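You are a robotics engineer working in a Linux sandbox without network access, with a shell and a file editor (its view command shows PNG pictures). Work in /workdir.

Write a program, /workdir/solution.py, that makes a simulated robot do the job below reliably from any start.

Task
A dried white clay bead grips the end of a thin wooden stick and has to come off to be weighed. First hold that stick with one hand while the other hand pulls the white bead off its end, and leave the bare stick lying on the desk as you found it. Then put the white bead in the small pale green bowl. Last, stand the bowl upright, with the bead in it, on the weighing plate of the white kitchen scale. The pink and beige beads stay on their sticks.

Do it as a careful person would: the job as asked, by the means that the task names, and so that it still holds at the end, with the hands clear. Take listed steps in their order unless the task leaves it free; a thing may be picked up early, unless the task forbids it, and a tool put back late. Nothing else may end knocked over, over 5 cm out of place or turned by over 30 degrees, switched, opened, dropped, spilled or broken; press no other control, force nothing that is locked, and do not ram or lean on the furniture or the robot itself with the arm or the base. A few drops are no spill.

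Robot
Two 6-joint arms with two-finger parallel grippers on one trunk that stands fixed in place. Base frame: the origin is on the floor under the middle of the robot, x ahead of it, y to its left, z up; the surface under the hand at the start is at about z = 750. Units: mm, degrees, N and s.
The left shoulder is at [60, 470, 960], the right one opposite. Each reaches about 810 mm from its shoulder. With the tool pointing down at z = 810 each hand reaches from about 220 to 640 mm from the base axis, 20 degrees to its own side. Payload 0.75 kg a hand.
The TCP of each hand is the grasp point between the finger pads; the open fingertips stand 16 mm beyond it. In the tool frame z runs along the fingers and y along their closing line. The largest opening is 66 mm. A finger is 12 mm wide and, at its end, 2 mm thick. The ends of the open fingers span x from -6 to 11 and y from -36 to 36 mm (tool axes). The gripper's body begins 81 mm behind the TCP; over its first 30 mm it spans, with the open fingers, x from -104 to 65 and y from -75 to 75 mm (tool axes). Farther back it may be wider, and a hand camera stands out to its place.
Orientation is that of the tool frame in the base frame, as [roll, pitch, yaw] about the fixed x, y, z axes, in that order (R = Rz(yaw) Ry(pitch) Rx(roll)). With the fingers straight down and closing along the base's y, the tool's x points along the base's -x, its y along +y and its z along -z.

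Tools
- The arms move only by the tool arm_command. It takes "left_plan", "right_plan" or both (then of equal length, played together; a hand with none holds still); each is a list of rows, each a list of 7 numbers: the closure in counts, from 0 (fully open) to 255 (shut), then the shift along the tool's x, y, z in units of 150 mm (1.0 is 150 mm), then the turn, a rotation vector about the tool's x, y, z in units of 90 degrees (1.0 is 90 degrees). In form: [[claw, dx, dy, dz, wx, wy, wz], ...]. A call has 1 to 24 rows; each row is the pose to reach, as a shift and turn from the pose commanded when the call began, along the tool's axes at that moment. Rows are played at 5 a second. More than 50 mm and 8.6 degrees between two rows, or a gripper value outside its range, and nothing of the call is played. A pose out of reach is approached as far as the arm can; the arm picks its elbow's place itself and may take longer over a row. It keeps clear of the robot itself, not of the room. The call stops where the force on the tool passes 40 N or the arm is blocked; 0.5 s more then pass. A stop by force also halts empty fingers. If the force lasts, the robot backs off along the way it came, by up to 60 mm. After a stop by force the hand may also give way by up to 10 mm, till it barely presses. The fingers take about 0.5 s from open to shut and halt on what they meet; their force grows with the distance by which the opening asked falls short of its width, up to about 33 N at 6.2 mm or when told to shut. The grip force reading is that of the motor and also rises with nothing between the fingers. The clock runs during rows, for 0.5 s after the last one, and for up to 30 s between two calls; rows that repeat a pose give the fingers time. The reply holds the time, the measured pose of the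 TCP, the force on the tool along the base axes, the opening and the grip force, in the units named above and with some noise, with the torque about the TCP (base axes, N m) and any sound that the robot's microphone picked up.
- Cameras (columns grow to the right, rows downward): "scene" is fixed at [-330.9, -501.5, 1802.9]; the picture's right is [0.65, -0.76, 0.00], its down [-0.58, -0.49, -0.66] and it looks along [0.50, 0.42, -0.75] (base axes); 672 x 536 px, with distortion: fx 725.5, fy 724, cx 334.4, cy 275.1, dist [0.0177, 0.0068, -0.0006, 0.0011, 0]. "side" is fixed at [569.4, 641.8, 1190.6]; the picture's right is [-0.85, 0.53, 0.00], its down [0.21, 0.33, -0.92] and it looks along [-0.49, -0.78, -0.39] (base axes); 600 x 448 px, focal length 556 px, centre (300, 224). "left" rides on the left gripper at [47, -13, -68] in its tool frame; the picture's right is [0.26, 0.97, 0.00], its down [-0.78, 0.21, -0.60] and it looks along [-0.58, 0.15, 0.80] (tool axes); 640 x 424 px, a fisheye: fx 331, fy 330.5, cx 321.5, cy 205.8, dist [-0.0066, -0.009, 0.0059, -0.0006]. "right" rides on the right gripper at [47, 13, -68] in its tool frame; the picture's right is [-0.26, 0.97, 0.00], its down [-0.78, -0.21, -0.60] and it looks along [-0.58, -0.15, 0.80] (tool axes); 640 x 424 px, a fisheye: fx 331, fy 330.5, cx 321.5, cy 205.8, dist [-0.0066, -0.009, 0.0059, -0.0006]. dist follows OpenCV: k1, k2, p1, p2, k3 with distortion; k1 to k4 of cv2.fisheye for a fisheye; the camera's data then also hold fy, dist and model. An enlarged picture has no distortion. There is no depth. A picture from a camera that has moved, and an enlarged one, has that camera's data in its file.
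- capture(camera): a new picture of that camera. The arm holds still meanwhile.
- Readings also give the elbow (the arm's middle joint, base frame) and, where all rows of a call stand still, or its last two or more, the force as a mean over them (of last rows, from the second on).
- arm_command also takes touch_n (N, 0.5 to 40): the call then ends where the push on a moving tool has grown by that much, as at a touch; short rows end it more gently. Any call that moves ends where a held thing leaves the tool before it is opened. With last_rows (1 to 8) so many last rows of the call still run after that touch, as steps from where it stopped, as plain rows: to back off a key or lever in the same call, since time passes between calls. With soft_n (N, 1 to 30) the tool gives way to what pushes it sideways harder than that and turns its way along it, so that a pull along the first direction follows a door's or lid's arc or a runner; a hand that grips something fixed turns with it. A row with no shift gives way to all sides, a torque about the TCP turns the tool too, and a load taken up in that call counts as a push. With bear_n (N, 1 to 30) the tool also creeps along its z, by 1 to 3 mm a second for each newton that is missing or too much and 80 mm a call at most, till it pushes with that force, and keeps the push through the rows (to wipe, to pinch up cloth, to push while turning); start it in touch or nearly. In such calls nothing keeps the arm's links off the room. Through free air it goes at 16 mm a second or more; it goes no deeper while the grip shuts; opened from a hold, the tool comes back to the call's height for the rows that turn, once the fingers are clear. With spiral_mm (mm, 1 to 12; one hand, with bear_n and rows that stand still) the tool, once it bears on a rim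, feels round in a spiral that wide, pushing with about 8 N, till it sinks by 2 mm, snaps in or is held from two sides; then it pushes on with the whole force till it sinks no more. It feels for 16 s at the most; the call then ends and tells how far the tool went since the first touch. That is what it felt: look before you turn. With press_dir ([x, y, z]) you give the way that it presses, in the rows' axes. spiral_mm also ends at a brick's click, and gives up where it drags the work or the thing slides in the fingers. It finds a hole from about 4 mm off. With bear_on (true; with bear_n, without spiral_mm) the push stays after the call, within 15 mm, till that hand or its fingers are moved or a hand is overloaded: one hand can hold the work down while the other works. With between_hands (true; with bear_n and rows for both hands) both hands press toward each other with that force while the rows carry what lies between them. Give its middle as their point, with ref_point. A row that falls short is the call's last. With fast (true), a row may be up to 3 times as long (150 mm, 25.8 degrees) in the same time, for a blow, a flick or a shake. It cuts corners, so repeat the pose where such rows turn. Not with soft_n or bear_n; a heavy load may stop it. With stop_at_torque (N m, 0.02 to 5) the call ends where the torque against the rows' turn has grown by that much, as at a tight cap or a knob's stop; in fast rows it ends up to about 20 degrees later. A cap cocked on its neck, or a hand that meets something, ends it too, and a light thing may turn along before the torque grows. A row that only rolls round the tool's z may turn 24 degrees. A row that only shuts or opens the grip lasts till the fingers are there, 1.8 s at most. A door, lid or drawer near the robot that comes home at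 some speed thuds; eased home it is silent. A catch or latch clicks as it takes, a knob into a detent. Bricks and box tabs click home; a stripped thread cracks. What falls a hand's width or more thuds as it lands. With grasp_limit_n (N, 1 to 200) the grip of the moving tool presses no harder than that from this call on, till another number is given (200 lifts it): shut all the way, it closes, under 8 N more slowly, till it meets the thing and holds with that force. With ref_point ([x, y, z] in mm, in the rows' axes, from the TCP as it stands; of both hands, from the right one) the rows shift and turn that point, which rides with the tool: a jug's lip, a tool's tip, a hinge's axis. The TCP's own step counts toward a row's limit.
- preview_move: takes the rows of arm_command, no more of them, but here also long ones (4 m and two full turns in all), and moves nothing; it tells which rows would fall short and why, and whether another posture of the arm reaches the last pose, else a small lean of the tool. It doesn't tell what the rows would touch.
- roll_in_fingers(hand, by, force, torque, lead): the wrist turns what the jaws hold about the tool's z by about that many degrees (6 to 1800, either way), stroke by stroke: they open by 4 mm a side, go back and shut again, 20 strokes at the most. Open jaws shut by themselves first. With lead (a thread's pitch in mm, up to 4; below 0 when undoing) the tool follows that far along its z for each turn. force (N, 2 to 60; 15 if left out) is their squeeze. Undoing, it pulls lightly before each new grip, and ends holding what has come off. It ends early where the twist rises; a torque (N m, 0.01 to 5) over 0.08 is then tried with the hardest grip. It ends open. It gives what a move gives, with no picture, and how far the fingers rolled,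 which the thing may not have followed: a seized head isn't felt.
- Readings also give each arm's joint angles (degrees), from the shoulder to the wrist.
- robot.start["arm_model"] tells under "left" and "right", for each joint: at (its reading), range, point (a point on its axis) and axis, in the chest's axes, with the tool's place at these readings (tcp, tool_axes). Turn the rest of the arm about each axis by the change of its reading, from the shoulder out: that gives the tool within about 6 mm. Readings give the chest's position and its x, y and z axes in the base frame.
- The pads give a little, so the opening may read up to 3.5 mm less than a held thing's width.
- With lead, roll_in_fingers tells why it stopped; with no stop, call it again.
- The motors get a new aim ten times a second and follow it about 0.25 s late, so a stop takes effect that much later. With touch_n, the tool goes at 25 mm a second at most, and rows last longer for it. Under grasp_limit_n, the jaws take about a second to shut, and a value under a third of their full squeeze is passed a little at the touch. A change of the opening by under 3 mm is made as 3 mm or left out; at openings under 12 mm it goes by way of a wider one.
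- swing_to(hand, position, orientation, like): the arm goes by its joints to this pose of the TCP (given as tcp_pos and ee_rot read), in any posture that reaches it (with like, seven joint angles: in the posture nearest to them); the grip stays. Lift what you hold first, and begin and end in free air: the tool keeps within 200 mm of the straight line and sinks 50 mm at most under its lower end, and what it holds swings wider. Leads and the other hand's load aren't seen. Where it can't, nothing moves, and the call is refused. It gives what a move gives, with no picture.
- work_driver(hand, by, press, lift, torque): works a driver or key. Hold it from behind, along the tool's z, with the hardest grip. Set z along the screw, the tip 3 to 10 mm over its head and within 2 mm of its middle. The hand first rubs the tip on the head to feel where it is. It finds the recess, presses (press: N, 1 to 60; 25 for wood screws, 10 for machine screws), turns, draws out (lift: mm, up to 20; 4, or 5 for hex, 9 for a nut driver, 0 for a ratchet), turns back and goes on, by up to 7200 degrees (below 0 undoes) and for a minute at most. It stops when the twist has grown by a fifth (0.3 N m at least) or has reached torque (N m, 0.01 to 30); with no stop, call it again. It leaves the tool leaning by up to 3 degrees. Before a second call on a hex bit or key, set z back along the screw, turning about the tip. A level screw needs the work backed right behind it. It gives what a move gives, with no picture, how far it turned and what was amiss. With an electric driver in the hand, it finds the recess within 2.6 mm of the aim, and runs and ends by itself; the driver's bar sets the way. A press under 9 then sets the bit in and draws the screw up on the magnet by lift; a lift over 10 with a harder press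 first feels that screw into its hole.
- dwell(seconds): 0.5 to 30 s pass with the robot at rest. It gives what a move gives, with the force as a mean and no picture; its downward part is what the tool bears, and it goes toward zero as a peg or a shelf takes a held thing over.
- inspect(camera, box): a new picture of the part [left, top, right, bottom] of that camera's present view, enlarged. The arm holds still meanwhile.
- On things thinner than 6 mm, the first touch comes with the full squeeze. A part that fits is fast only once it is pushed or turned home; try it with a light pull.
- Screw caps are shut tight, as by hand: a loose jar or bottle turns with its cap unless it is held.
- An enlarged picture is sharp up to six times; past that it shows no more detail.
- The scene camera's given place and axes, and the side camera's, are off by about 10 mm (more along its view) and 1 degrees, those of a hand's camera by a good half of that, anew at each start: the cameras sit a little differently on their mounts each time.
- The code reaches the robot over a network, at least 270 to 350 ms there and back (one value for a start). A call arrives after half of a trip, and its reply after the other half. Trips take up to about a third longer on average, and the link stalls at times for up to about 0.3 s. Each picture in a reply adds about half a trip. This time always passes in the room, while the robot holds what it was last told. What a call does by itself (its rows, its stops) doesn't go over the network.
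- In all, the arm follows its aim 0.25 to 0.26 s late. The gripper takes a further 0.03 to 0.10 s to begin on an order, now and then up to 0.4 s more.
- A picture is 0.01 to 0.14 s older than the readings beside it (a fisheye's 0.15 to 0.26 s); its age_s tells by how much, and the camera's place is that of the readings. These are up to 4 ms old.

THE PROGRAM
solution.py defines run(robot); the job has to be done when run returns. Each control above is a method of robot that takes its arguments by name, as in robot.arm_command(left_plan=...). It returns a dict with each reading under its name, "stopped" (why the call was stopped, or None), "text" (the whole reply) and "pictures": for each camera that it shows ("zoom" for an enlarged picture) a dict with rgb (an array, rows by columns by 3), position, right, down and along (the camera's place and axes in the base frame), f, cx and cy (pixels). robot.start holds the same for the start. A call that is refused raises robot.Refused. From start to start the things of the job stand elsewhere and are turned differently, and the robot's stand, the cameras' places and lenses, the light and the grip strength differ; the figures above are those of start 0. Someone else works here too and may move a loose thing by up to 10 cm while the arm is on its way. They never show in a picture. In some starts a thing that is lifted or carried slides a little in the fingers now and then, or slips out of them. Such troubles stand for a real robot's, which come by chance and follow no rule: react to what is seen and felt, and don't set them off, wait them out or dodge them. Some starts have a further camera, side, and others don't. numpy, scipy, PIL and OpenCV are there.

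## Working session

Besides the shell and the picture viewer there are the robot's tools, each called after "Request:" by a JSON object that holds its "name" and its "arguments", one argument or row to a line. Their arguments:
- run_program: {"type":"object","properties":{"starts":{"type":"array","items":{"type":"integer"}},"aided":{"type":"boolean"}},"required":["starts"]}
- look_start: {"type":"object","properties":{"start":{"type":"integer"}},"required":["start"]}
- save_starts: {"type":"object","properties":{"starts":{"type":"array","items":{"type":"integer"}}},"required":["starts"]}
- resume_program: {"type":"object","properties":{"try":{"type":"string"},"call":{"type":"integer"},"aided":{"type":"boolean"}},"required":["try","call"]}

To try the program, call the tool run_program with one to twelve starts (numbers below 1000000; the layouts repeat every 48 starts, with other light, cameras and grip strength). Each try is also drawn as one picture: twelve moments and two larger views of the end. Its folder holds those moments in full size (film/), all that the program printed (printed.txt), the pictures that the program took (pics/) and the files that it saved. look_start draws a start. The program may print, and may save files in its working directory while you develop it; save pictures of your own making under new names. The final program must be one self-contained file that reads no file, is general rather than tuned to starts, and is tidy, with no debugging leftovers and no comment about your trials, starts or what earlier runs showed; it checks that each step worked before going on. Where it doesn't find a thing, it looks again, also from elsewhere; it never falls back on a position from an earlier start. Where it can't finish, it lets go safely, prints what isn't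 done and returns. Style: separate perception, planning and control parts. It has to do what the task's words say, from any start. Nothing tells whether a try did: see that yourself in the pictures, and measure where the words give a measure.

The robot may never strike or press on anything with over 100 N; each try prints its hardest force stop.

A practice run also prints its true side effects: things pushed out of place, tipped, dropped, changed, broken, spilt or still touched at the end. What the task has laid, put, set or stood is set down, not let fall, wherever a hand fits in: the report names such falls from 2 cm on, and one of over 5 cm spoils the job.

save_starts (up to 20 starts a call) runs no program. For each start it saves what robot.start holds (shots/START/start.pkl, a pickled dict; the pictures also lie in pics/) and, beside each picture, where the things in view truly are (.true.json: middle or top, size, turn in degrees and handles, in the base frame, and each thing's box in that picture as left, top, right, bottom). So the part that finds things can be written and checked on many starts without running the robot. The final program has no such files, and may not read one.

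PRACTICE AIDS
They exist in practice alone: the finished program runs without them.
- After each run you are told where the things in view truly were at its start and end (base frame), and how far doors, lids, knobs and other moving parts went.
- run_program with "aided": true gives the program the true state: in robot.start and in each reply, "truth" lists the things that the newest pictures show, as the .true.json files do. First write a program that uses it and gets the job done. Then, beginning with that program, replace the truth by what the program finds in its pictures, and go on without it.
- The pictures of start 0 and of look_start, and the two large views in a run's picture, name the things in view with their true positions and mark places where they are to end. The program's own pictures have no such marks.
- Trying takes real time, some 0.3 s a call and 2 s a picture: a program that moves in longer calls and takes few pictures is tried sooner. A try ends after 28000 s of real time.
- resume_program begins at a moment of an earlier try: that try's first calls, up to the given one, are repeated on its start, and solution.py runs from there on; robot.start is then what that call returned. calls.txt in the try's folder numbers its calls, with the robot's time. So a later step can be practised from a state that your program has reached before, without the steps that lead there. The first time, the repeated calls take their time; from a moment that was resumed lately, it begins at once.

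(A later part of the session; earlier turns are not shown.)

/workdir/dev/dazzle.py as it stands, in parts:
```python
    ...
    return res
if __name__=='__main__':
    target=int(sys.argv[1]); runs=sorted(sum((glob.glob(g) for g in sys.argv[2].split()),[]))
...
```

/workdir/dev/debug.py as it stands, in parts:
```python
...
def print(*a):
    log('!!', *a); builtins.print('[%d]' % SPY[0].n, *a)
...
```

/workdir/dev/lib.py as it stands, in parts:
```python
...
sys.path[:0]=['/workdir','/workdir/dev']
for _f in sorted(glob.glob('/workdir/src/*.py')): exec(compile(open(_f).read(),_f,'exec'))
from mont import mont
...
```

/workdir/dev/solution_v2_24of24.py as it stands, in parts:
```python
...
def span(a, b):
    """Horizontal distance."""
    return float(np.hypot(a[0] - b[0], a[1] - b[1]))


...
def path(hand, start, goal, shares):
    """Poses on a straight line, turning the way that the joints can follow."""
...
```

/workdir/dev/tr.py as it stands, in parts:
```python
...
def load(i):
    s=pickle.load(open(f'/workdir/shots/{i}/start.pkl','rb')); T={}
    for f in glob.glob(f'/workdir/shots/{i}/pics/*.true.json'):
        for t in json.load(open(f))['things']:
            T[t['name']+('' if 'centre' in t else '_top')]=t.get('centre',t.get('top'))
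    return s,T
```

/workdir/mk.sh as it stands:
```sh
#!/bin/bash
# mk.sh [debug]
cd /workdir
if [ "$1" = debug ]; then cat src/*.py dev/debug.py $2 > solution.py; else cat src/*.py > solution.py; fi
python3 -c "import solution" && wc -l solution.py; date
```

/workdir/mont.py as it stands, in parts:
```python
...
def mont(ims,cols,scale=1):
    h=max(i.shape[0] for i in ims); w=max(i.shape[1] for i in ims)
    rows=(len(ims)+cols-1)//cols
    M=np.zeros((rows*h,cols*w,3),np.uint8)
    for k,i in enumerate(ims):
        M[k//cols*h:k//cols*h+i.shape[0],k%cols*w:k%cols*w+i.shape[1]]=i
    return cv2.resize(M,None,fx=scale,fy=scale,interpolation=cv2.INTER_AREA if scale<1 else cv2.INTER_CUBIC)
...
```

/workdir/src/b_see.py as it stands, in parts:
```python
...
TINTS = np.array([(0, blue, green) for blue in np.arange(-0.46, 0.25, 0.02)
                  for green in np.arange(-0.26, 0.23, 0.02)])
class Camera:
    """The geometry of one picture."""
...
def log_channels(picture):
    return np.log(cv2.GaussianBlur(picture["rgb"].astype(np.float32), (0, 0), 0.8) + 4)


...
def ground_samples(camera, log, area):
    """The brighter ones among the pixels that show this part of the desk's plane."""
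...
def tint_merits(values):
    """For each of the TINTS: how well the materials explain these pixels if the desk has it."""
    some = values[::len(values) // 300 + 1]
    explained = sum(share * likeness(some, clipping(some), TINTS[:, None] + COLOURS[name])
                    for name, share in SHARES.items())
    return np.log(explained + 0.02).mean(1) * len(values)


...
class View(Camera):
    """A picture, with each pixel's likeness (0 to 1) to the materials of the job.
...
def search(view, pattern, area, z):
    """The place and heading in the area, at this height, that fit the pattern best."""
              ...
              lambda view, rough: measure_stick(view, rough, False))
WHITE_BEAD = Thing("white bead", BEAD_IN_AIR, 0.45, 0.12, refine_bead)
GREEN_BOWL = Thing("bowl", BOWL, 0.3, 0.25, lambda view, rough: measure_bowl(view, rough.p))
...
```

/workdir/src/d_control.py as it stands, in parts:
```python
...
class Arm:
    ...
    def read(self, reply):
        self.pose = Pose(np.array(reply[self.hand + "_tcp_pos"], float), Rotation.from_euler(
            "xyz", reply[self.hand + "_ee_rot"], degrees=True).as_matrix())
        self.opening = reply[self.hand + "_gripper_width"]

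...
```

Request:
{"name": "run_program", "arguments": {
  "starts": [296]
}}

```text
start 296: the program ran to its end; ended at 286 s after 168 calls; force stops 0; side effects: none; picture: runs/031_start296/film.png
truly, at the start (base frame, mm): white bead stick middle [333.0, 86.0, 756.0], turned -90.0 degrees; white clay bead middle [296.0, 71.0, 760.0], turned -90.0 degrees; bead bowl top [327.0, -205.0, 757.0], turned 73.0 degrees; bead bowl middle [327.0, -205.0, 767.0], turned 73.0 degrees; kitchen scale pan top [328.0, 300.0, 768.0], turned -90.0 degrees; kitchen scale middle [310.0, 300.0, 759.0], turned -90.0 degrees; kitchen scale tare button middle [247.0, 261.0, 769.0], slid to -0.0 (shut 0.0, open 2.0); blue clay ball middle [465.0, 335.0, 769.0]; pointed clay offcut middle [485.0, 71.0, 755.0]; tablet next key middle [557.0, -268.0, 852.0], slid to -0.0 (shut 0.0, open 1.0); tablet back key middle [545.0, -256.0, 827.0], slid to -0.0 (shut 0.0, open 1.0); black clay ball middle [538.0, 325.0, 765.0]; white work tile middle [495.0, 360.0, 753.0], turned -88.0 degrees; lamp head middle [652.0, -90.0, 1115.0], turned to 15.0 degrees (shut 0.0, open 30.0); tablet power key middle [527.0, -237.0, 787.0], slid to -0.0 (shut 0.0, open 1.0); clay trimming middle [455.0, 6.0, 754.0], turned -90.0 degrees
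truly, at the end (base frame, mm): white bead stick middle [332.0, 85.0, 752.0], turned -69.0 degrees; white clay bead middle [319.0, 298.0, 785.0], turned 177.0 degrees; bead bowl top [331.0, 307.0, 775.0], turned 111.0 degrees; bead bowl middle [331.0, 307.0, 785.0], turned 111.0 degrees; kitchen scale pan top [328.0, 300.0, 768.0], turned -90.0 degrees; kitchen scale middle [310.0, 300.0, 759.0], turned -90.0 degrees; kitchen scale tare button middle [247.0, 261.0, 769.0], slid to -0.0 (shut 0.0, open 2.0); blue clay ball middle [465.0, 335.0, 769.0]; large display base middle [500.0, -410.0, 802.0], turned -90.0 degrees; turntable plate middle [500.0, -410.0, 791.0], turned to -0.0 degrees (shut 0.0, open 360.0); white work tile middle [495.0, 360.0, 753.0], turned -88.0 degrees; tablet next key middle [557.0, -268.0, 852.0], slid to -0.0 (shut 0.0, open 1.0); modelling turntable middle [500.0, -410.0, 766.0], turned -90.0 degrees; tablet back key middle [545.0, -256.0, 827.0], slid to -0.0 (shut 0.0, open 1.0); pink clay ball middle [530.0, 395.0, 768.0]; clear clay roller middle [495.0, 463.0, 762.0], turned -89.0 degrees
truly, parts that move: kitchen scale tare button slides from 0 (shut) to 2 (open) mm: -0 at the start, -0 to -0 on the way, -0 at the end; tablet next key slides from 0 (shut) to 1 (open) mm: -0 at the start, -0 to -0 on the way, -0 at the end; tablet back key slides from 0 (shut) to 1 (open) mm: -0 at the start, -0 to -0 on the way, -0 at the end; lamp head turns from 0 (shut) to 30 (open) degrees: 15 at the start, 15 to 15 on the way, 15 at the end; tablet power key slides from 0 (shut) to 1 (open) mm: -0 at the start, -0 to -0 on the way, -0 at the end; turntable plate turns from 0 (shut) to 360 (open) degrees: -0 at the start, -0 to -0 on the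 way, -0 at the end
[35] While trying to pull the white bead off its stick: the stick has slid in the fingers.
[97] While trying to stand the bowl on the scale: the bowl is not where it was.
```

```bash
cd /workdir; sed -n 22,175p runs/031_start296/log.txt | grep -v ' mv t=' | cut -c1-170; ls runs/031_start296/pics | grep png | tr '\n' ' '
```

```text
>> take_bead
   22 grip right (44,) w 43.9 g 0.0
   26 see white bead [335.6  35.6 814.1] h 0.0 fit 0.60 out 0.21 [0. 0.] 
   28 MISS white bead [332.1  38.4 816.1] h 0.0 fit 0.53 out 0.10 [0. 0.] [327.6  38.1 814.1]
>> lay_stick
   34 grip left (14,) w 13.6 g 0.0
!! While trying to pull the white bead off its stick: the stick has slid in the fingers.
>> pull_bead
   37 grip left (66.0,) w 65.3 g 0.1
   39 see stick with the white bead [293.4  83.8 749.4] h 21.6 fit 0.76 out 1.00 [0. 0.] 
   40 grip left (40,) w 40.5 g 0.1
   42 see stick with the white bead [294.7  80.  756.1] h 21.7 fit 0.76 out 1.00 [0. 0.] 
   44 see stick with the white bead [295.1  79.2 756.9] h 21.7 fit 0.80 out 1.00 [0. 0.] 
   45 grip left (20,) w 20.4 g 0.0
   49 grip left (0,) w 2.7 g 28.6
>> take_bead
   50 grip right (44,) w 43.9 g 0.1
   53 see white bead [337.6  36.8 811.3] h 0.0 fit 0.56 out 0.22 [0. 0.] 
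   55 see white bead [336.2  40.4 808.3] h 0.0 fit 0.57 out 0.19 [0. 0.] 
   57 see white bead [329.2  41.6 810.3] h 0.0 fit 0.50 out 0.46 [0. 0.] 
   59 see white bead [329.1  41.4 811.1] h 0.0 fit 0.47 out 0.33 [0. 0.] 
   62 grip right (0,) w 18.0 g 29.1
>> draw_bead
>> return_stick
>> lay_stick
   69 grip left (14,) w 13.6 g 0.1
   72 grip left (66.0,) w 66.0 g 0.1
   74 see bare stick [332.3  97.8 745.8] h 21.0 fit 0.76 out 0.76 [0. 0.] 
>> put_bead
   77 see bowl [ 327.8 -211.9  780.4] h 0.0 fit 0.38 out 0.33 [1.  1.2] 
   80 measure_bowl [ 325.6 -209.6  783.5] d [-2.2  2.2  3.2] out 0.19 [ 1.6 -0.7]
   81 grip right (30,) w 30.3 g 0.0
   84 grip right (66.0,) w 66.0 g 0.1
   86 see bowl [ 329.4 -222.6  780. ] h 0.0 fit 0.60 out 0.82 [-0.6  3.1] 
>> weigh_bowl
   86 grip right (66.0,) w 66.0 g 0.1
   88 see bowl [ 328.9 -222.6  779.9] h 0.0 fit 0.54 out 0.74 [-0.1  2.9] 
>> relay_bowl right
   88 grip right (66.0,) w 66.0 g 0.1
>> pick_bowl right
   92 see bowl [ 320.5 -214.2  778.2] h 0.0 fit 0.47 out 0.62 [0.8 1.6] 
   94 see bowl [ 321.3 -209.5  778.8] h 0.0 fit 0.47 out 0.58 [1.  0.9] 
   95 grip right (22,) w 22.4 g 0.1
   97 MISS bowl [ 319.8 -206.2  778.3] h 0.0 fit 0.36 out 0.24 [-0.5  0. ] [ 317.3 -204.5  778.8]
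!! While trying to stand the bowl on the scale: the bowl is not where it was.
>> weigh_bowl
   99 grip right (66.0,) w 66.0 g 0.1
  101 see bowl [ 330.  -222.3  780.1] h 0.0 fit 0.62 out 0.84 [-0.6  3.2] 
>> relay_bowl right
  101 grip right (66.0,) w 66.0 g 0.0
>> pick_bowl right
  105 see bowl [ 321.1 -214.2  777.4] h 0.0 fit 0.55 out 0.79 [1.  1.8] 
  107 see bowl [ 321.1 -209.3  778.1] h 0.0 fit 0.53 out 0.67 [1.6 1.2] 
  108 grip right (22,) w 21.8 g 0.1
  111 see bowl [ 319.6 -206.2  778.1] h 0.0 fit 0.39 out 0.37 [1.2 0.6] 
  113 grip right (0, 14.0) w 4.8 g 14.8
  115 measure_bowl [ 319.1 -207.7  796.6] d [ 0.1 -2.5  1.7] out 0.12 [-0.8 -1.2]
>> carry_bowl [325. -90. 750.]
  117 measure_bowl [325.8 -95.5 807. ] d [-0.3 -3.5 10.8] out 0.21 [-0.7 -1.6]
>> set_bowl_down
  121 grip right (18,) w 18.4 g 0.2
  124 grip right (66.0,) w 66.0 g 0.0
  126 see bowl [ 337.5 -104.8  778.7] h 0.0 fit 0.66 out 0.93 [-1.7  3.8] 
  128 grip left (66.0,) w 66.0 g 0.0
  130 see scale [323.7 309.9 763.9] h 0.4 fit 0.73 out 0.86 [0. 0.] 
  131 see scale [333.5 283.1 763.4] h 1.8 fit 0.87 out 1.00 [0. 0.] 
  131 grip left (66.0,) w 66.0 g 0.0
  133 see scale [326.7 306.8 764.3] h 0.6 fit 0.69 out 0.60 [0. 0.] 
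>> pick_bowl left
  135 see bowl [331.7 -77.8 778.3] h 0.0 fit 0.67 out 0.99 [ 1.3 -2.2] 
  137 see bowl [331.9 -77.8 778.4] h 0.0 fit 0.68 out 0.97 [ 1.3 -2.1] 
  139 see bowl [333.3 -79.2 778.8] h 0.0 fit 0.66 out 0.87 [ 1.2 -2.3] 
  140 grip left (22,) w 22.4 g 0.0
  144 see bowl [333.2 -80.1 777. ] h 0.0 fit 0.57 out 0.67 [ 1.1 -1.4] 
  148 grip left (0, 14.0) w 4.1 g 14.6
  152 measure_bowl [335.2 -82.8 799.4] d [ 0.3 -0.1  1.2] out 0.57 [-0.5 -1.8]
>> carry_bowl [326.7 306.8 768. ]
  155 measure_bowl [328.8 187.8 797.8] d [-0.1  0.4 -1.1] out 0.56 [-0.4 -2.1]
  157 measure_bowl [329.1 186.5 813.9] d [ 0.2 -0.5  1. ] out 0.52 [-0.3 -2.6]
  159 measure_bowl [326.5 304.9 816.8] d [ 0.3 -0.2 -0.4] out 0.39 [ 0.8 -2.1]
  vacated 0.000
>> set_bowl_down
  163 grip left (18,) w 18.4 g 0.1
000_left.png 000_right.png 000_scene.png 000_side.png 001_scene.png 005_right.png 007_right.png 008_scene.png 012_left.png 016_left.png 018_left.png 032_right.png 035_right.png 050_left.png 054_left.png 057_left.png 068_right.png 070_right.png 073_right.png 075_right.png 094_left.png 098_right.png 101_right.png 109_right.png 111_right.png 113_right.png 115_right.png 118_right.png 121_right.png 126_right.png 128_right.png 130_right.png 132_right.png 137_right.png 141_right.png 144_right.png 154_right.png 155_scene.png 158_left.png 159_scene.png 161_left.png 163_left.png 165_left.png 167_left.png 173_left.png 182_left.png 185_left.png 187_left.png 190_left.png 191_scene.png 198_left.png 
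```

```bash
cd /workdir; python3 -c "
import cv2,mont
ims=[cv2.imread('runs/031_start296/pics/%s.png'%n) for n in ['032_right','035_right','068_right','070_right','073_right','075_right','098_right','101_right','121_right']]
cv2.imwrite('/tmp/m.png',mont.mont(ims,3,0.9))"
```

```text
(no output)
```

View /tmp/m.png

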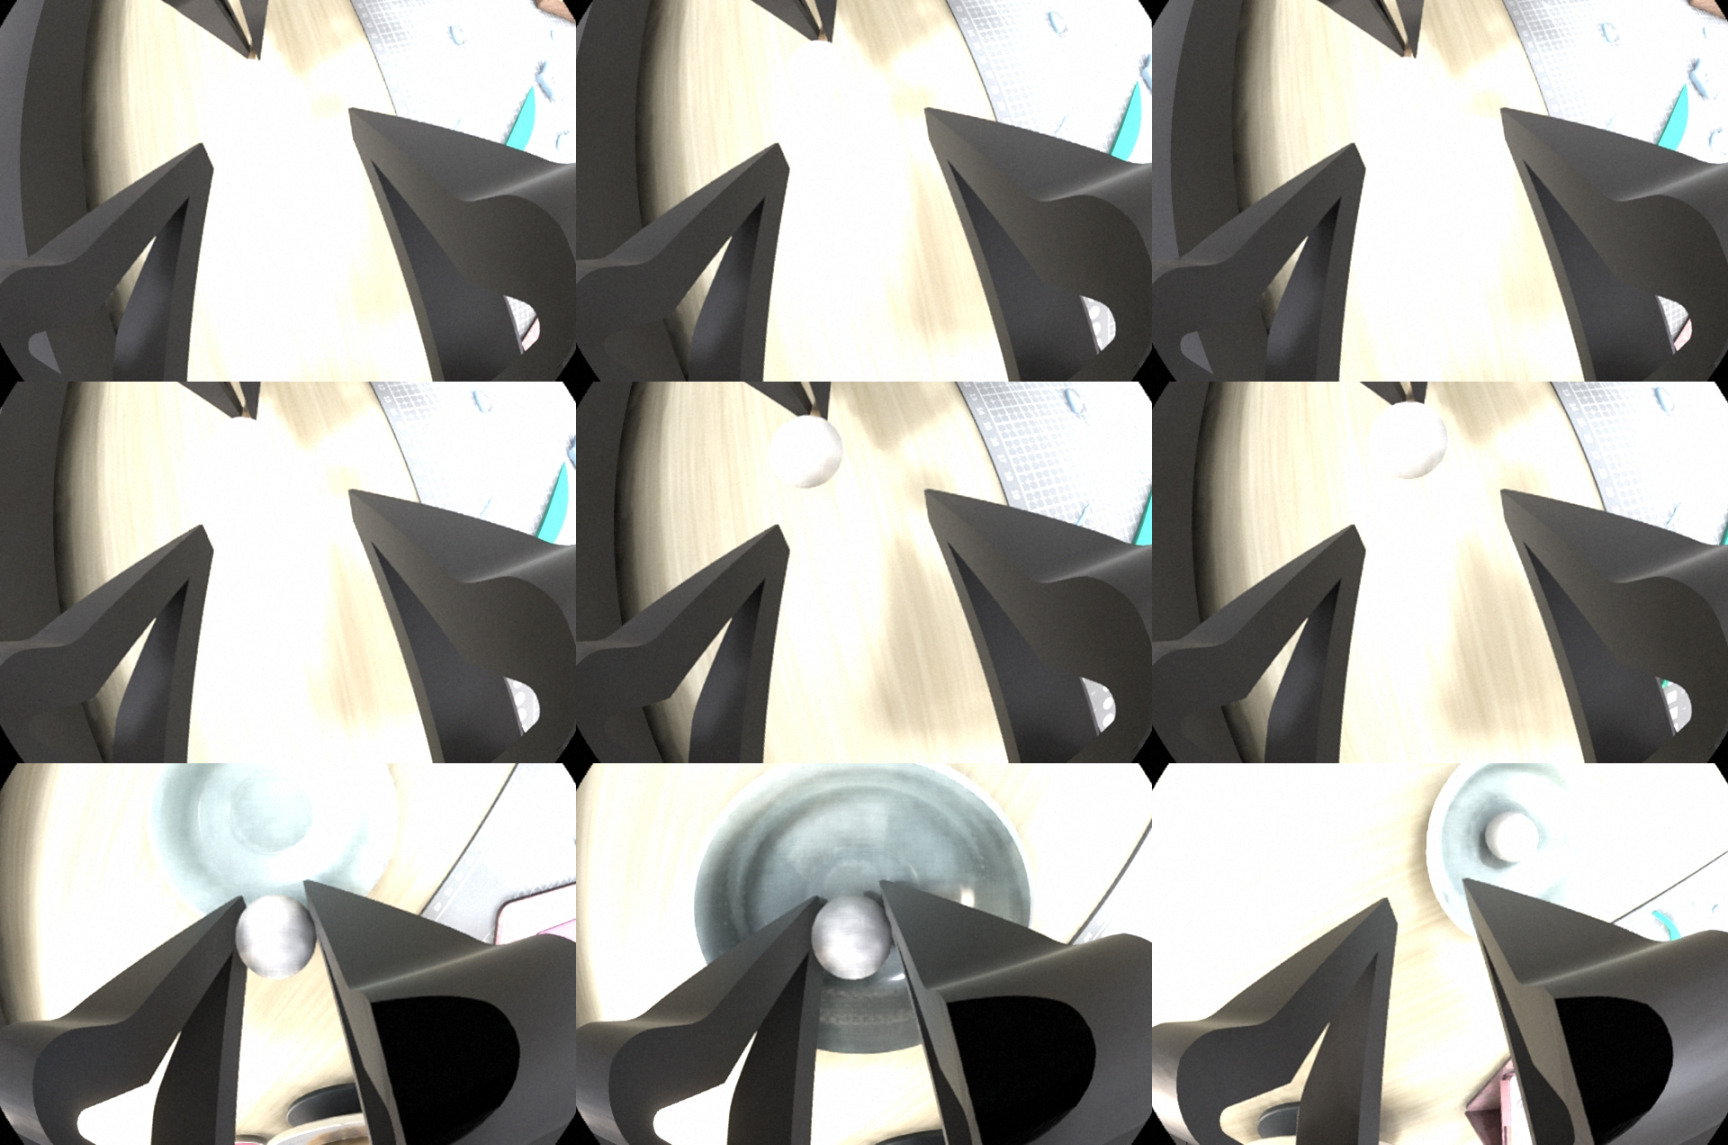

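```bash
cd /workdir; sed -i 's/BEAD_IN_AIR, 0.45, 0.12, refine_bead)/BEAD_IN_AIR, 0.45, 0.08, refine_bead)/' src/b_see.py; ./mk.sh debug; python3 - <<'E'
import pickle,glob,numpy as np
rows=[]
for f in glob.glob('shots/*/start.pkl'):
    s=pickle.load(open(f,'rb')); n=int(f.split('/')[1])
    for c,p in s['pictures'].items():
        im=p['rgb']
        g=im.astype(float).mean(2)
        rows.append((c,n,(im.min(2)>=250).mean(),np.percentile(g,85),(im.max(2)>=250).mean()))
print(len({r[1] for r in rows}))
for c in ('left','right','scene','side'):
    r=[x for x in rows if x[0]==c]
    print(c,'bright',[(x[1],round(x[2],2),int(x[3])) for x in sorted(r,key=lambda x:-x[4])[:7]])
    print(c,'dark',[(x[1],int(x[3])) for x in sorted(r,key=lambda x:x[3])[:5]])
E
```

```text
1523 solution.py
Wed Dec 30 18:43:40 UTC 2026
148
left bright [(267, np.float64(0.02), 227), (44, np.float64(0.0), 220), (279, np.float64(0.0), 213), (24, np.float64(0.01), 222), (228, np.float64(0.01), 223), (8, np.float64(0.0), 209), (254, np.float64(0.0), 218)]
left dark [(12, 131), (10, 142), (272, 147), (248, 148), (245, 148)]
right bright [(296, np.float64(0.42), 255), (289, np.float64(0.02), 238), (39, np.float64(0.1), 248), (248, np.float64(0.03), 240), (24, np.float64(0.0), 221), (273, np.float64(0.02), 220), (15, np.float64(0.0), 195)]
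right dark [(269, 142), (200, 144), (17, 146), (28, 148), (12, 150)]
scene bright [(240, np.float64(0.03), 236), (38, np.float64(0.03), 225), (277, np.float64(0.02), 218), (32, np.float64(0.01), 198), (238, np.float64(0.01), 203), (39, np.float64(0.0), 207), (223, np.float64(0.0), 184)]
scene dark [(12, 135), (5, 138), (279, 142), (3, 143), (219, 143)]
side bright [(254, np.float64(0.08), 245), (40, np.float64(0.03), 237), (32, np.float64(0.05), 217), (205, np.float64(0.01), 214), (39, np.float64(0.04), 221), (35, np.float64(0.04), 214), (231, np.float64(0.02), 205)]
side dark [(34, 137), (274, 144), (14, 146), (17, 147), (6, 147)]
```

```bash
cd /workdir; cat > dev/leads3.py <<'E'
import sys,pickle,glob,json,numpy as np
sys.path.insert(0,'/workdir')
from multiprocessing import Pool
import importlib.util
spec=importlib.util.spec_from_loader('S',None); S=importlib.util.module_from_spec(spec)
exec(''.join(open(f).read() for f in sorted(glob.glob('/workdir/src/*.py'))),S.__dict__)
def truth(n):
    T={}
    for f in glob.glob(f'/workdir/shots/{n}/pics/*.true.json'):
        d=json.load(open(f)); d=d['things'] if isinstance(d,dict) and 'things' in d else d
        for t in d:
            p=t.get('middle') or t.get('top')
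            if p: T[t['name']]=np.array(p)
    return T
def one(n):
    s=pickle.load(open(f'/workdir/shots/{n}/start.pkl','rb')); T=truth(n); out=[]
    for c in ('scene','side'):
        if c not in s['pictures']: continue
        p=s['pictures'][c]
        m=S.tint_merits(S.ground_samples(S.Camera(p),S.log_channels(p),S.DESK_MIDDLE))
        v=S.View(p,S.TINTS[m.argmax()])
        for th,key in ((S.GREEN_BOWL,'bead bowl'),(S.THREADED_STICK,'white clay bead'),(S.WHITE_SCALE,'kitchen scale pan')):
            r=S.search(v,th.pattern,S.WORK_AREA,S.DESK_Z+th.pattern.height)
            out.append((n,c,key,r.score,S.span(r.p,T[key]) if key in T else -1))
    return out
if __name__=='__main__':
    ns=sorted(int(f.split('/')[-2]) for f in glob.glob('/workdir/shots/*/start.pkl'))
    with Pool() as P: R=sum(P.map(one,ns),[])
    for key in ('bead bowl','white clay bead','kitchen scale pan'):
        for c in ('scene','side'):
            r=[x for x in R if x[1]==c and x[2]==key and x[4]>=0]
            bad=[(x[0],round(x[3],2),int(x[4])) for x in r if x[4]>80 or x[3]<=0.1]
            print(key,c,len(r),'bad',len(bad),bad[:14])
E
ls shots/0/pics; head -c 500 shots/0/pics/000_scene.true.json; echo; time python3 dev/leads3.py
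```

```text
000_left.json
000_left.png
000_left.true.json
000_right.json
000_right.png
000_right.true.json
000_scene.json
000_scene.png
000_scene.true.json
000_side.json
000_side.png
000_side.true.json
{"time_s": 0.0, "things": [{"name": "white bead stick", "centre": [333.0, -14.0, 756.0], "size": [4.0, 4.0, 79.0], "yaw": -90.0, "tilt": 84, "foot_top_z": [749.0, 762.0], "box": [354, 287, 365, 311]}, {"name": "white clay bead", "centre": [296.0, -29.0, 760.0], "size": [21.0, 21.0, 23.0], "yaw": -90.0, "tilt": 84, "foot_top_z": [746.0, 774.0], "box": [347, 310, 358, 322]}, {"name": "bead bowl", "top": [319.0, -279.0, 757.0], "size": [41.0, 41.0], "yaw": 56.0}, {"name": "bead bowl", "centre": [31
bead bowl scene 148 bad 1 [(274, 0.24, 612)]
bead bowl side 148 bad 3 [(223, 0.2, 380), (265, 0.47, 96), (288, 0.48, 282)]
white clay bead scene 0 bad 0 []
white clay bead side 0 bad 0 []
kitchen scale pan scene 148 bad 2 [(32, 0.2, 218), (274, 0.1, 236)]
kitchen scale pan side 148 bad 5 [(2, 0.11, 196), (38, 0.37, 91), (261, 0.19, 181), (265, 0.48, 728), (288, 0.02, 270)]
real	5m28.797s
user	10m30.368s
sys	0m4.388s
```

Request:
{"name": "run_program", "arguments": {
  "starts": [296,289,39,267,240,254,12,106]
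}}

```text
start 296: the program ran to its end; ended at 218 s after 137 calls; force stops 0; side effects: none; picture: runs/032_start296/film.png
truly, at the start (base frame, mm): white bead stick middle [333.0, 86.0, 756.0], turned -90.0 degrees; white clay bead middle [296.0, 71.0, 760.0], turned -90.0 degrees; bead bowl top [327.0, -205.0, 757.0], turned 73.0 degrees; bead bowl middle [327.0, -205.0, 767.0], turned 73.0 degrees; kitchen scale pan top [328.0, 300.0, 768.0], turned -90.0 degrees; kitchen scale middle [310.0, 300.0, 759.0], turned -90.0 degrees; kitchen scale tare button middle [247.0, 261.0, 769.0], slid to -0.0 (shut 0.0, open 2.0); blue clay ball middle [465.0, 335.0, 769.0]; pointed clay offcut middle [485.0, 71.0, 755.0]; tablet next key middle [557.0, -268.0, 852.0], slid to -0.0 (shut 0.0, open 1.0); tablet back key middle [545.0, -256.0, 827.0], slid to -0.0 (shut 0.0, open 1.0); black clay ball middle [538.0, 325.0, 765.0]; white work tile middle [495.0, 360.0, 753.0], turned -88.0 degrees; lamp head middle [652.0, -90.0, 1115.0], turned to 15.0 degrees (shut 0.0, open 30.0); tablet power key middle [527.0, -237.0, 787.0], slid to -0.0 (shut 0.0, open 1.0); clay trimming middle [455.0, 6.0, 754.0], turned -90.0 degrees
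truly, at the end (base frame, mm): white bead stick middle [331.0, 87.0, 752.0], turned -69.0 degrees; white clay bead middle [314.0, 303.0, 785.0], turned 175.0 degrees; bead bowl top [330.0, 306.0, 775.0], turned 113.0 degrees; bead bowl middle [330.0, 306.0, 785.0], turned 113.0 degrees; kitchen scale pan top [328.0, 300.0, 768.0], turned -90.0 degrees; kitchen scale middle [310.0, 300.0, 759.0], turned -90.0 degrees; kitchen scale tare button middle [247.0, 261.0, 769.0], slid to -0.0 (shut 0.0, open 2.0); blue clay ball middle [465.0, 335.0, 769.0]; large display base middle [500.0, -410.0, 802.0], turned -90.0 degrees; turntable plate middle [500.0, -410.0, 791.0], turned to -0.0 degrees (shut 0.0, open 360.0); white work tile middle [495.0, 360.0, 753.0], turned -88.0 degrees; tablet next key middle [557.0, -268.0, 852.0], slid to -0.0 (shut 0.0, open 1.0); modelling turntable middle [500.0, -410.0, 766.0], turned -90.0 degrees; tablet back key middle [545.0, -256.0, 827.0], slid to -0.0 (shut 0.0, open 1.0); pink clay ball middle [530.0, 395.0, 768.0]; clear clay roller middle [495.0, 463.0, 762.0], turned -89.0 degrees
truly, parts that move: kitchen scale tare button slides from 0 (shut) to 2 (open) mm: -0 at the start, -0 to -0 on the way, -0 at the end; tablet next key slides from 0 (shut) to 1 (open) mm: -0 at the start, -0 to -0 on the way, -0 at the end; tablet back key slides from 0 (shut) to 1 (open) mm: -0 at the start, -0 to -0 on the way, -0 at the end; lamp head turns from 0 (shut) to 30 (open) degrees: 15 at the start, 15 to 15 on the way, 15 at the end; tablet power key slides from 0 (shut) to 1 (open) mm: -0 at the start, -0 to -0 on the way, -0 at the end; turntable plate turns from 0 (shut) to 360 (open) degrees: -0 at the start, -0 to -0 on the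 way, -0 at the end

start 289: the program ran to its end; ended at 176 s after 108 calls; force stops 0; side effects: none; picture: runs/032_start289/film.png
truly, at the start (base frame, mm): white bead stick middle [333.0, 36.0, 756.0], turned -90.0 degrees; white clay bead middle [296.0, 21.0, 760.0], turned -90.0 degrees; bead bowl top [227.0, -106.0, 757.0], turned 165.0 degrees; bead bowl middle [227.0, -106.0, 767.0], turned 165.0 degrees; kitchen scale pan top [328.0, 250.0, 768.0], turned -90.0 degrees; kitchen scale tare button middle [247.0, 211.0, 769.0], slid to -0.0 (shut 0.0, open 2.0); kitchen scale middle [310.0, 250.0, 759.0], turned -90.0 degrees; green modelling tool middle [483.0, -78.0, 756.0], turned 37.0 degrees; blue clay ball middle [465.0, 285.0, 769.0]; pointed clay offcut middle [485.0, 21.0, 755.0]; steel detail rod middle [544.0, -120.0, 756.0], turned 36.0 degrees; big clay offcut middle [552.0, -77.0, 755.0]; creased clay boot middle [553.0, -28.0, 758.0]; black clay ball middle [538.0, 275.0, 765.0]; white work tile middle [495.0, 310.0, 753.0], turned -88.0 degrees; grey craft mat middle [565.0, -49.0, 751.0], turned -90.0 degrees
truly, at the end (base frame, mm): white bead stick middle [333.0, 35.0, 752.0], turned -69.0 degrees; white clay bead middle [311.0, 235.0, 785.0], turned -9.0 degrees; bead bowl top [323.0, 245.0, 775.0], turned 145.0 degrees; bead bowl middle [323.0, 245.0, 785.0], turned 145.0 degrees; kitchen scale pan top [328.0, 250.0, 768.0], turned -90.0 degrees; kitchen scale middle [310.0, 250.0, 759.0], turned -90.0 degrees; kitchen scale tare button middle [247.0, 211.0, 769.0], slid to -0.0 (shut 0.0, open 2.0); blue clay ball middle [465.0, 285.0, 769.0]; white work tile middle [495.0, 310.0, 753.0], turned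 -88.0 degrees; clear clay roller middle [495.0, 413.0, 762.0], turned -89.0 degrees; large display base middle [500.0, -460.0, 802.0], turned -90.0 degrees; tablet back key middle [545.0, -306.0, 827.0], slid to -0.0 (shut 0.0, open 1.0); tablet next key middle [557.0, -318.0, 852.0], slid to -0.0 (shut 0.0, open 1.0); tablet power key middle [527.0, -287.0, 787.0], slid to -0.0 (shut 0.0, open 1.0); turntable plate middle [500.0, -460.0, 791.0], turned to -0.0 degrees (shut 0.0, open 360.0); clear rolling paddle middle [465.0, 495.0, 767.0], turned -94.0 degrees
truly, parts that move: kitchen scale tare button slides from 0 (shut) to 2 (open) mm: -0 at the start, -0 to -0 on the way, -0 at the end; tablet back key slides from 0 (shut) to 1 (open) mm: -0 at the start, -0 to -0 on the way, -0 at the end; tablet next key slides from 0 (shut) to 1 (open) mm: -0 at the start, -0 to -0 on the way, -0 at the end; tablet power key slides from 0 (shut) to 1 (open) mm: -0 at the start, -0 to -0 on the way, -0 at the end; turntable plate turns from 0 (shut) to 360 (open) degrees: -0 at the start, -0 to -0 on the way, -0 at the end

start 39: the program ran to its end; ended at 168 s after 99 calls; force stops 0; side effects: none; picture: runs/032_start39/film.png
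truly, at the start (base frame, mm): white bead stick middle [333.0, 86.0, 756.0], turned -90.0 degrees; white clay bead middle [296.0, 71.0, 760.0], turned -90.0 degrees; bead bowl top [223.0, -22.0, 757.0], turned 64.0 degrees; bead bowl middle [223.0, -22.0, 767.0], turned 64.0 degrees; kitchen scale pan top [328.0, 300.0, 768.0], turned -90.0 degrees; large display base middle [500.0, -410.0, 802.0], turned -90.0 degrees; turntable plate middle [500.0, -410.0, 791.0], turned to -0.0 degrees (shut 0.0, open 360.0); kitchen scale middle [310.0, 300.0, 759.0], turned -90.0 degrees; pink paint pan middle [450.0, -535.0, 756.0], turned -90.0 degrees; kitchen scale tare button middle [247.0, 261.0, 769.0], slid to -0.0 (shut 0.0, open 2.0); blue clay ball middle [465.0, 335.0, 769.0]; modelling turntable middle [500.0, -410.0, 766.0], turned -90.0 degrees; blue paint pan middle [450.0, -600.0, 756.0], turned -90.0 degrees; tablet next key middle [557.0, -268.0, 852.0], slid to -0.0 (shut 0.0, open 1.0); white work tile middle [495.0, 360.0, 753.0], turned -88.0 degrees; black clay ball middle [538.0, 325.0, 765.0]
truly, at the end (base frame, mm): white bead stick middle [335.0, 83.0, 752.0], turned -69.0 degrees; white clay bead middle [321.0, 301.0, 785.0], turned 75.0 degrees; bead bowl top [334.0, 298.0, 775.0], turned 107.0 degrees; bead bowl middle [334.0, 298.0, 785.0], turned 107.0 degrees; kitchen scale pan top [328.0, 300.0, 768.0], turned -90.0 degrees; kitchen scale middle [310.0, 300.0, 759.0], turned -90.0 degrees; kitchen scale tare button middle [247.0, 261.0, 769.0], slid to -0.0 (shut 0.0, open 2.0); blue clay ball middle [465.0, 335.0, 769.0]; large display base middle [500.0, -410.0, 802.0], turned -90.0 degrees; turntable plate middle [500.0, -410.0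, 791.0], turned to -0.0 degrees (shut 0.0, open 360.0); white work tile middle [495.0, 360.0, 753.0], turned -88.0 degrees; modelling turntable middle [500.0, -410.0, 766.0], turned -90.0 degrees; tablet next key middle [557.0, -268.0, 852.0], slid to -0.0 (shut 0.0, open 1.0); tablet back key middle [545.0, -256.0, 827.0], slid to -0.0 (shut 0.0, open 1.0); clear clay roller middle [495.0, 463.0, 762.0], turned -89.0 degrees; pink clay ball middle [530.0, 395.0, 768.0]
truly, parts that move: turntable plate turns from 0 (shut) to 360 (open) degrees: -0 at the start, -0 to -0 on the way, -0 at the end; kitchen scale tare button slides from 0 (shut) to 2 (open) mm: -0 at the start, -0 to -0 on the way, -0 at the end; tablet next key slides from 0 (shut) to 1 (open) mm: -0 at the start, -0 to -0 on the way, -0 at the end; tablet back key slides from 0 (shut) to 1 (open) mm: -0 at the start, -0 to -0 on the way, -0 at the end; tablet power key slides from 0 (shut) to 1 (open) mm: -0 at the start, -0 to -0 on the way, -0 at the end

start 267: the program ran to its end; ended at 155 s after 93 calls; force stops 0; side effects: none; picture: runs/032_start267/film.png
truly, at the start (base frame, mm): white bead stick middle [383.0, 86.0, 756.0], turned -90.0 degrees; white clay bead middle [346.0, 71.0, 760.0], turned -90.0 degrees; bead bowl top [311.0, -70.0, 757.0], turned -35.0 degrees; bead bowl middle [311.0, -70.0, 767.0], turned -35.0 degrees; kitchen scale pan top [378.0, 300.0, 768.0], turned -90.0 degrees; kitchen scale middle [360.0, 300.0, 759.0], turned -90.0 degrees; kitchen scale tare button middle [297.0, 261.0, 769.0], slid to -0.0 (shut 0.0, open 2.0); blue clay ball middle [515.0, 335.0, 769.0]; green modelling tool middle [533.0, -28.0, 756.0],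 turned 37.0 degrees; pointed clay offcut middle [535.0, 71.0, 755.0]; white work tile middle [545.0, 360.0, 753.0], turned -88.0 degrees; steel detail rod middle [594.0, -70.0, 756.0], turned 36.0 degrees; black clay ball middle [588.0, 325.0, 765.0]; pink clay ball middle [580.0, 395.0, 768.0]; big clay offcut middle [602.0, -27.0, 755.0]; creased clay boot middle [603.0, 22.0, 758.0]
truly, at the end (base frame, mm): white bead stick middle [380.0, 87.0, 752.0], turned -69.0 degrees; white clay bead middle [375.0, 307.0, 786.0], turned 13.0 degrees; bead bowl top [369.0, 303.0, 775.0], turned -50.0 degrees; bead bowl middle [369.0, 303.0, 785.0], turned -50.0 degrees; kitchen scale pan top [378.0, 300.0, 768.0], turned -90.0 degrees; kitchen scale tare button middle [297.0, 261.0, 769.0], slid to -0.0 (shut 0.0, open 2.0); kitchen scale middle [360.0, 300.0, 759.0], turned -90.0 degrees; blue clay ball middle [515.0, 335.0, 769.0]; large display base middle [550.0, -410.0, 802.0], turned -90.0 degrees; turntable plate middle [550.0, -410.0, 791.0], turned to -0.0 degrees (shut 0.0, open 360.0); modelling turntable middle [550.0, -410.0, 766.0], turned -90.0 degrees; white work tile middle [545.0, 360.0, 753.0], turned -88.0 degrees; tablet back key middle [595.0, -256.0, 827.0], slid to -0.0 (shut 0.0, open 1.0); tablet next key middle [607.0, -268.0, 852.0], slid to -0.0 (shut 0.0, open 1.0); tablet power key middle [577.0, -237.0, 787.0], slid to -0.0 (shut 0.0, open 1.0); pink paint pan middle [500.0, -535.0, 756.0], turned -90.0 degrees
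truly, parts that move: kitchen scale tare button slides from 0 (shut) to 2 (open) mm: -0 at the start, -0 to -0 on the way, -0 at the end; tablet power key slides from 0 (shut) to 1 (open) mm: -0 at the start, -0 to -0 on the way, -0 at the end; turntable plate turns from 0 (shut) to 360 (open) degrees: -0 at the start, -0 to -0 on the way, -0 at the end; tablet back key slides from 0 (shut) to 1 (open) mm: -0 at the start, -0 to -0 on the way, -0 at the end; tablet next key slides from 0 (shut) to 1 (open) mm: -0 at the start, -0 to -0 on the way, -0 at the end; tablet holder turns from 0 (shut) to -45 (open) degrees: 0.1 at the start, 0.1 to 0.1 on the way, 0.1 at the end

start 240: the program ran to its end; ended at 197 s after 118 calls; force stops 0; side effects: none; picture: runs/032_start240/film.png
truly, at the start (base frame, mm): white bead stick middle [333.0, -14.0, 756.0], turned -90.0 degrees; white clay bead middle [296.0, -29.0, 760.0], turned -90.0 degrees; bead bowl top [319.0, -279.0, 757.0], turned 56.0 degrees; bead bowl middle [319.0, -279.0, 767.0], turned 56.0 degrees; kitchen scale pan top [328.0, 200.0, 768.0], turned -90.0 degrees; tablet next key middle [557.0, -368.0, 852.0], slid to -0.0 (shut 0.0, open 1.0); kitchen scale tare button middle [247.0, 161.0, 769.0], slid to -0.0 (shut 0.0, open 2.0); tablet back key middle [545.0, -356.0, 827.0], slid to -0.0 (shut 0.0, open 1.0); pointed clay offcut middle [485.0, -29.0, 755.0]; kitchen scale middle [310.0, 200.0, 759.0], turned -90.0 degrees; lamp head middle [652.0, -190.0, 1115.0], turned to 15.0 degrees (shut 0.0, open 30.0); tablet power key middle [527.0, -337.0, 787.0], slid to -0.0 (shut 0.0, open 1.0); white tablet middle [608.0, -294.0, 818.0], turned -136.0 degrees; green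 modelling tool middle [483.0, -128.0, 756.0], turned 37.0 degrees; blue clay ball middle [465.0, 235.0, 769.0]; tablet holder middle [611.0, -297.0, 817.0], turned to 0.1 degrees (shut 0.0, open -45.0)
truly, at the end (base frame, mm): white bead stick middle [332.0, -15.0, 752.0], turned -68.0 degrees; white clay bead middle [323.0, 193.0, 786.0], turned 2.0 degrees; bead bowl top [331.0, 196.0, 775.0], turned 77.0 degrees; bead bowl middle [331.0, 196.0, 785.0], turned 77.0 degrees; kitchen scale pan top [328.0, 200.0, 768.0], turned -90.0 degrees; kitchen scale middle [310.0, 200.0, 759.0], turned -90.0 degrees; kitchen scale tare button middle [247.0, 161.0, 769.0], slid to -0.0 (shut 0.0, open 2.0); blue clay ball middle [465.0, 235.0, 769.0]; clear clay roller middle [495.0, 363.0, 762.0], turned -89.0 degrees; clear rolling paddle middle [465.0, 445.0, 767.0], turned -94.0 degrees; tablet back key middle [545.0, -356.0, 827.0], slid to -0.0 (shut 0.0, open 1.0); tablet next key middle [557.0, -368.0, 852.0], slid to -0.0 (shut 0.0, open 1.0); tablet power key middle [527.0, -337.0, 787.0], slid to -0.0 (shut 0.0, open 1.0); white work tile middle [495.0, 260.0, 753.0], turned -88.0 degrees; pink clay ball middle [530.0, 295.0, 768.0]; large display base middle [500.0, -510.0, 802.0], turned -90.0 degrees
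truly, parts that move: tablet next key slides from 0 (shut) to 1 (open) mm: -0 at the start, -0 to -0 on the way, -0 at the end; kitchen scale tare button slides from 0 (shut) to 2 (open) mm: -0 at the start, -0 to -0 on the way, -0 at the end; tablet back key slides from 0 (shut) to 1 (open) mm: -0 at the start, -0 to -0 on the way, -0 at the end; lamp head turns from 0 (shut) to 30 (open) degrees: 15 at the start, 15 to 15 on the way, 15 at the end; tablet power key slides from 0 (shut) to 1 (open) mm: -0 at the start, -0 to -0 on the way, -0 at the end; tablet holder turns from 0 (shut) to -45 (open) degrees: 0.1 at the start, 0.1 to 0.1 on the way, 0.1 at the end; turntable plate turns from 0 (shut) to 360 (open) degrees: -0 at the start, -0 to -0 on the way, -0 at the end

start 254: the program ran to its end; ended at 175 s after 97 calls; force stops 0; side effects: none; picture: runs/032_start254/film.png
truly, at the start (base frame, mm): white bead stick middle [333.0, 86.0, 756.0], turned -90.0 degrees; white clay bead middle [296.0, 71.0, 760.0], turned -90.0 degrees; bead bowl top [223.0, -90.0, 757.0], turned 178.0 degrees; bead bowl middle [223.0, -90.0, 767.0], turned 178.0 degrees; kitchen scale pan top [328.0, 300.0, 768.0], turned -90.0 degrees; large display base middle [500.0, -410.0, 802.0], turned -90.0 degrees; turntable plate middle [500.0, -410.0, 791.0], turned to -0.0 degrees (shut 0.0, open 360.0); pink paint pan middle [450.0, -535.0, 756.0], turned -90.0 degrees; kitchen scale middle [310.0, 300.0, 759.0], turned -90.0 degrees; kitchen scale tare button middle [247.0, 261.0, 769.0], slid to -0.0 (shut 0.0, open 2.0); modelling turntable middle [500.0, -410.0, 766.0], turned -90.0 degrees; blue paint pan middle [450.0, -600.0, 756.0],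 turned -90.0 degrees; tablet next key middle [557.0, -268.0, 852.0], slid to -0.0 (shut 0.0, open 1.0); blue clay ball middle [465.0, 335.0, 769.0]; tablet back key middle [545.0, -256.0, 827.0], slid to -0.0 (shut 0.0, open 1.0); small display base middle [580.0, -545.0, 756.0], turned -50.0 degrees
truly, at the end (base frame, mm): white bead stick middle [332.0, 87.0, 752.0], turned -68.0 degrees; white clay bead middle [348.0, 305.0, 785.0], turned 130.0 degrees; bead bowl top [332.0, 302.0, 775.0], turned -171.0 degrees; bead bowl middle [332.0, 302.0, 785.0], turned -171.0 degrees; kitchen scale pan top [328.0, 300.0, 768.0], turned -90.0 degrees; kitchen scale middle [310.0, 300.0, 759.0], turned -90.0 degrees; kitchen scale tare button middle [247.0, 261.0, 769.0], slid to -0.0 (shut 0.0, open 2.0); blue clay ball middle [465.0, 335.0, 769.0]; large display base middle [500.0, -410.0, 802.0], turned -90.0 degrees; turntable plate middle [500.0, -410.0, 791.0], turned to -0.0 degrees (shut 0.0, open 360.0); white work tile middle [495.0, 360.0, 753.0], turned -88.0 degrees; modelling turntable middle [500.0, -410.0, 766.0], turned -90.0 degrees; tablet next key middle [557.0, -268.0, 852.0], slid to -0.0 (shut 0.0, open 1.0); tablet back key middle [545.0, -256.0, 827.0], slid to -0.0 (shut 0.0, open 1.0); tablet power key middle [527.0, -237.0, 787.0], slid to -0.0 (shut 0.0, open 1.0); clear clay roller middle [495.0, 463.0, 762.0], turned -89.0 degrees
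truly, parts that move: turntable plate turns from 0 (shut) to 360 (open) degrees: -0 at the start, -0 to -0 on the way, -0 at the end; kitchen scale tare button slides from 0 (shut) to 2 (open) mm: -0 at the start, -0 to -0 on the way, -0 at the end; tablet next key slides from 0 (shut) to 1 (open) mm: -0 at the start, -0 to -0 on the way, -0 at the end; tablet back key slides from 0 (shut) to 1 (open) mm: -0 at the start, -0 to -0 on the way, -0 at the end; tablet power key slides from 0 (shut) to 1 (open) mm: -0 at the start, -0 to -0 on the way, -0 at the end

start 12: the program ran to its end; ended at 211 s after 130 calls; force stops 0; side effects: none; picture: runs/032_start12/film.png
truly, at the start (base frame, mm): white bead stick middle [333.0, 86.0, 756.0], turned -90.0 degrees; white clay bead middle [296.0, 71.0, 760.0], turned -90.0 degrees; bead bowl top [277.0, -229.0, 757.0], turned -41.0 degrees; bead bowl middle [277.0, -229.0, 767.0], turned -41.0 degrees; kitchen scale pan top [328.0, 300.0, 768.0], turned -90.0 degrees; blue clay ball middle [465.0, 335.0, 769.0]; kitchen scale middle [310.0, 300.0, 759.0], turned -90.0 degrees; pointed clay offcut middle [485.0, 71.0, 755.0]; black clay ball middle [538.0, 325.0, 765.0]; kitchen scale tare button middle [247.0, 261.0, 769.0], slid to -0.0 (shut 0.0, open 2.0); white work tile middle [495.0, 360.0, 753.0], turned -88.0 degrees; smooth clay boot middle [613.0, 111.0, 783.0]; pink clay bead middle [670.0, 142.0, 837.0], turned -108.0 degrees; beige clay bead middle [686.0, 188.0, 837.0], turned -108.0 degrees; pink clay ball middle [530.0, 395.0, 768.0]; clay trimming middle [455.0, 6.0, 754.0], turned -90.0 degrees
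truly, at the end (base frame, mm): white bead stick middle [332.0, 86.0, 752.0], turned -68.0 degrees; white clay bead middle [347.0, 297.0, 785.0], turned 132.0 degrees; bead bowl top [332.0, 298.0, 775.0], turned 13.0 degrees; bead bowl middle [332.0, 298.0, 785.0], turned 13.0 degrees; kitchen scale pan top [328.0, 300.0, 768.0], turned -90.0 degrees; kitchen scale middle [310.0, 300.0, 759.0], turned -90.0 degrees; kitchen scale tare button middle [247.0, 261.0, 769.0], slid to -0.0 (shut 0.0, open 2.0); blue clay ball middle [465.0, 335.0, 769.0]; large display base middle [500.0, -410.0, 802.0], turned -90.0 degrees; turntable plate middle [500.0, -410.0, 791.0], turned to -0.0 degrees (shut 0.0, open 360.0); white work tile middle [495.0, 360.0, 753.0], turned -88.0 degrees; tablet next key middle [557.0, -268.0, 852.0], slid to -0.0 (shut 0.0, open 1.0); tablet back key middle [545.0, -256.0, 827.0], slid to -0.0 (shut 0.0, open 1.0); modelling turntable middle [500.0, -410.0, 766.0], turned -90.0 degrees; clear clay roller middle [495.0, 463.0, 762.0], turned -89.0 degrees; pink clay ball middle [530.0, 395.0, 768.0]
truly, parts that move: kitchen scale tare button slides from 0 (shut) to 2 (open) mm: -0 at the start, -0 to -0 on the way, -0 at the end; tablet back key slides from 0 (shut) to 1 (open) mm: -0 at the start, -0 to -0 on the way, -0 at the end; tablet power key slides from 0 (shut) to 1 (open) mm: -0 at the start, -0 to -0 on the way, -0 at the end; tablet next key slides from 0 (shut) to 1 (open) mm: -0 at the start, -0 to -0 on the way, -0 at the end; turntable plate turns from 0 (shut) to 360 (open) degrees: -0 at the start, -0 to -0 on the way, -0 at the end

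start 106: the program ran to its end; ended at 198 s after 123 calls; force stops 0; side effects: none; picture: runs/032_start106/film.png
truly, at the start (base frame, mm): white bead stick middle [333.0, 36.0, 756.0], turned -90.0 degrees; white clay bead middle [296.0, 21.0, 760.0], turned -90.0 degrees; bead bowl top [269.0, -88.0, 757.0], turned -144.0 degrees; bead bowl middle [269.0, -88.0, 767.0], turned -144.0 degrees; kitchen scale pan top [328.0, 250.0, 768.0], turned -90.0 degrees; kitchen scale middle [310.0, 250.0, 759.0], turned -90.0 degrees; kitchen scale tare button middle [247.0, 211.0, 769.0], slid to -0.0 (shut 0.0, open 2.0); green modelling tool middle [483.0, -78.0, 756.0], turned 37.0 degrees; blue clay ball middle [465.0, 285.0, 769.0]; lamp head middle [652.0, -140.0, 1115.0], turned to 15.0 degrees (shut 0.0, open 30.0); steel detail rod middle [544.0, -120.0, 756.0], turned 36.0 degrees; pointed clay offcut middle [485.0, 21.0, 755.0]; white work tile middle [495.0, 310.0, 753.0], turned -88.0 degrees; tablet next key middle [557.0, -318.0, 852.0], slid to -0.0 (shut 0.0, open 1.0); tablet back key middle [545.0, -306.0, 827.0], slid to -0.0 (shut 0.0, open 1.0); black clay ball middle [538.0, 275.0, 765.0]
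truly, at the end (base frame, mm): white bead stick middle [333.0, 33.0, 752.0], turned -69.0 degrees; white clay bead middle [335.0, 264.0, 785.0], turned 173.0 degrees; bead bowl top [328.0, 250.0, 775.0], turned -97.0 degrees; bead bowl middle [328.0, 250.0, 785.0], turned -97.0 degrees; kitchen scale pan top [328.0, 250.0, 768.0], turned -90.0 degrees; kitchen scale middle [310.0, 250.0, 759.0], turned -90.0 degrees; kitchen scale tare button middle [247.0, 211.0, 769.0], slid to -0.0 (shut 0.0, open 2.0); blue clay ball middle [465.0, 285.0, 769.0]; white work tile middle [495.0, 310.0, 753.0], turned -88.0 degrees; clear clay roller middle [495.0, 413.0, 762.0], turned -89.0 degrees; tablet back key middle [545.0, -306.0, 827.0], slid to -0.0 (shut 0.0, open 1.0); large display base middle [500.0, -460.0, 802.0], turned -90.0 degrees; tablet next key middle [557.0, -318.0, 852.0], slid to -0.0 (shut 0.0, open 1.0); turntable plate middle [500.0, -460.0, 791.0], turned to -0.0 degrees (shut 0.0, open 360.0); tablet power key middle [527.0, -287.0, 787.0], slid to -0.0 (shut 0.0, open 1.0); pink clay ball middle [530.0, 345.0, 768.0]
truly, parts that move: kitchen scale tare button slides from 0 (shut) to 2 (open) mm: -0 at the start, -0 to -0 on the way, -0 at the end; lamp head turns from 0 (shut) to 30 (open) degrees: 15 at the start, 15 to 15 on the way, 15 at the end; tablet next key slides from 0 (shut) to 1 (open) mm: -0 at the start, -0 to -0 on the way, -0 at the end; tablet back key slides from 0 (shut) to 1 (open) mm: -0 at the start, -0 to -0 on the way, -0 at the end; turntable plate turns from 0 (shut) to 360 (open) degrees: -0 at the start, -0 to -0 on the way, -0 at the end; tablet power key slides from 0 (shut) to 1 (open) mm: -0 at the start, -0 to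 -0 on the way, -0 at the end
[88] While trying to stand the bowl on the scale: stopped in row 9 (left hand): the held thing left the tool; the commanded pose is now the measured one.
```

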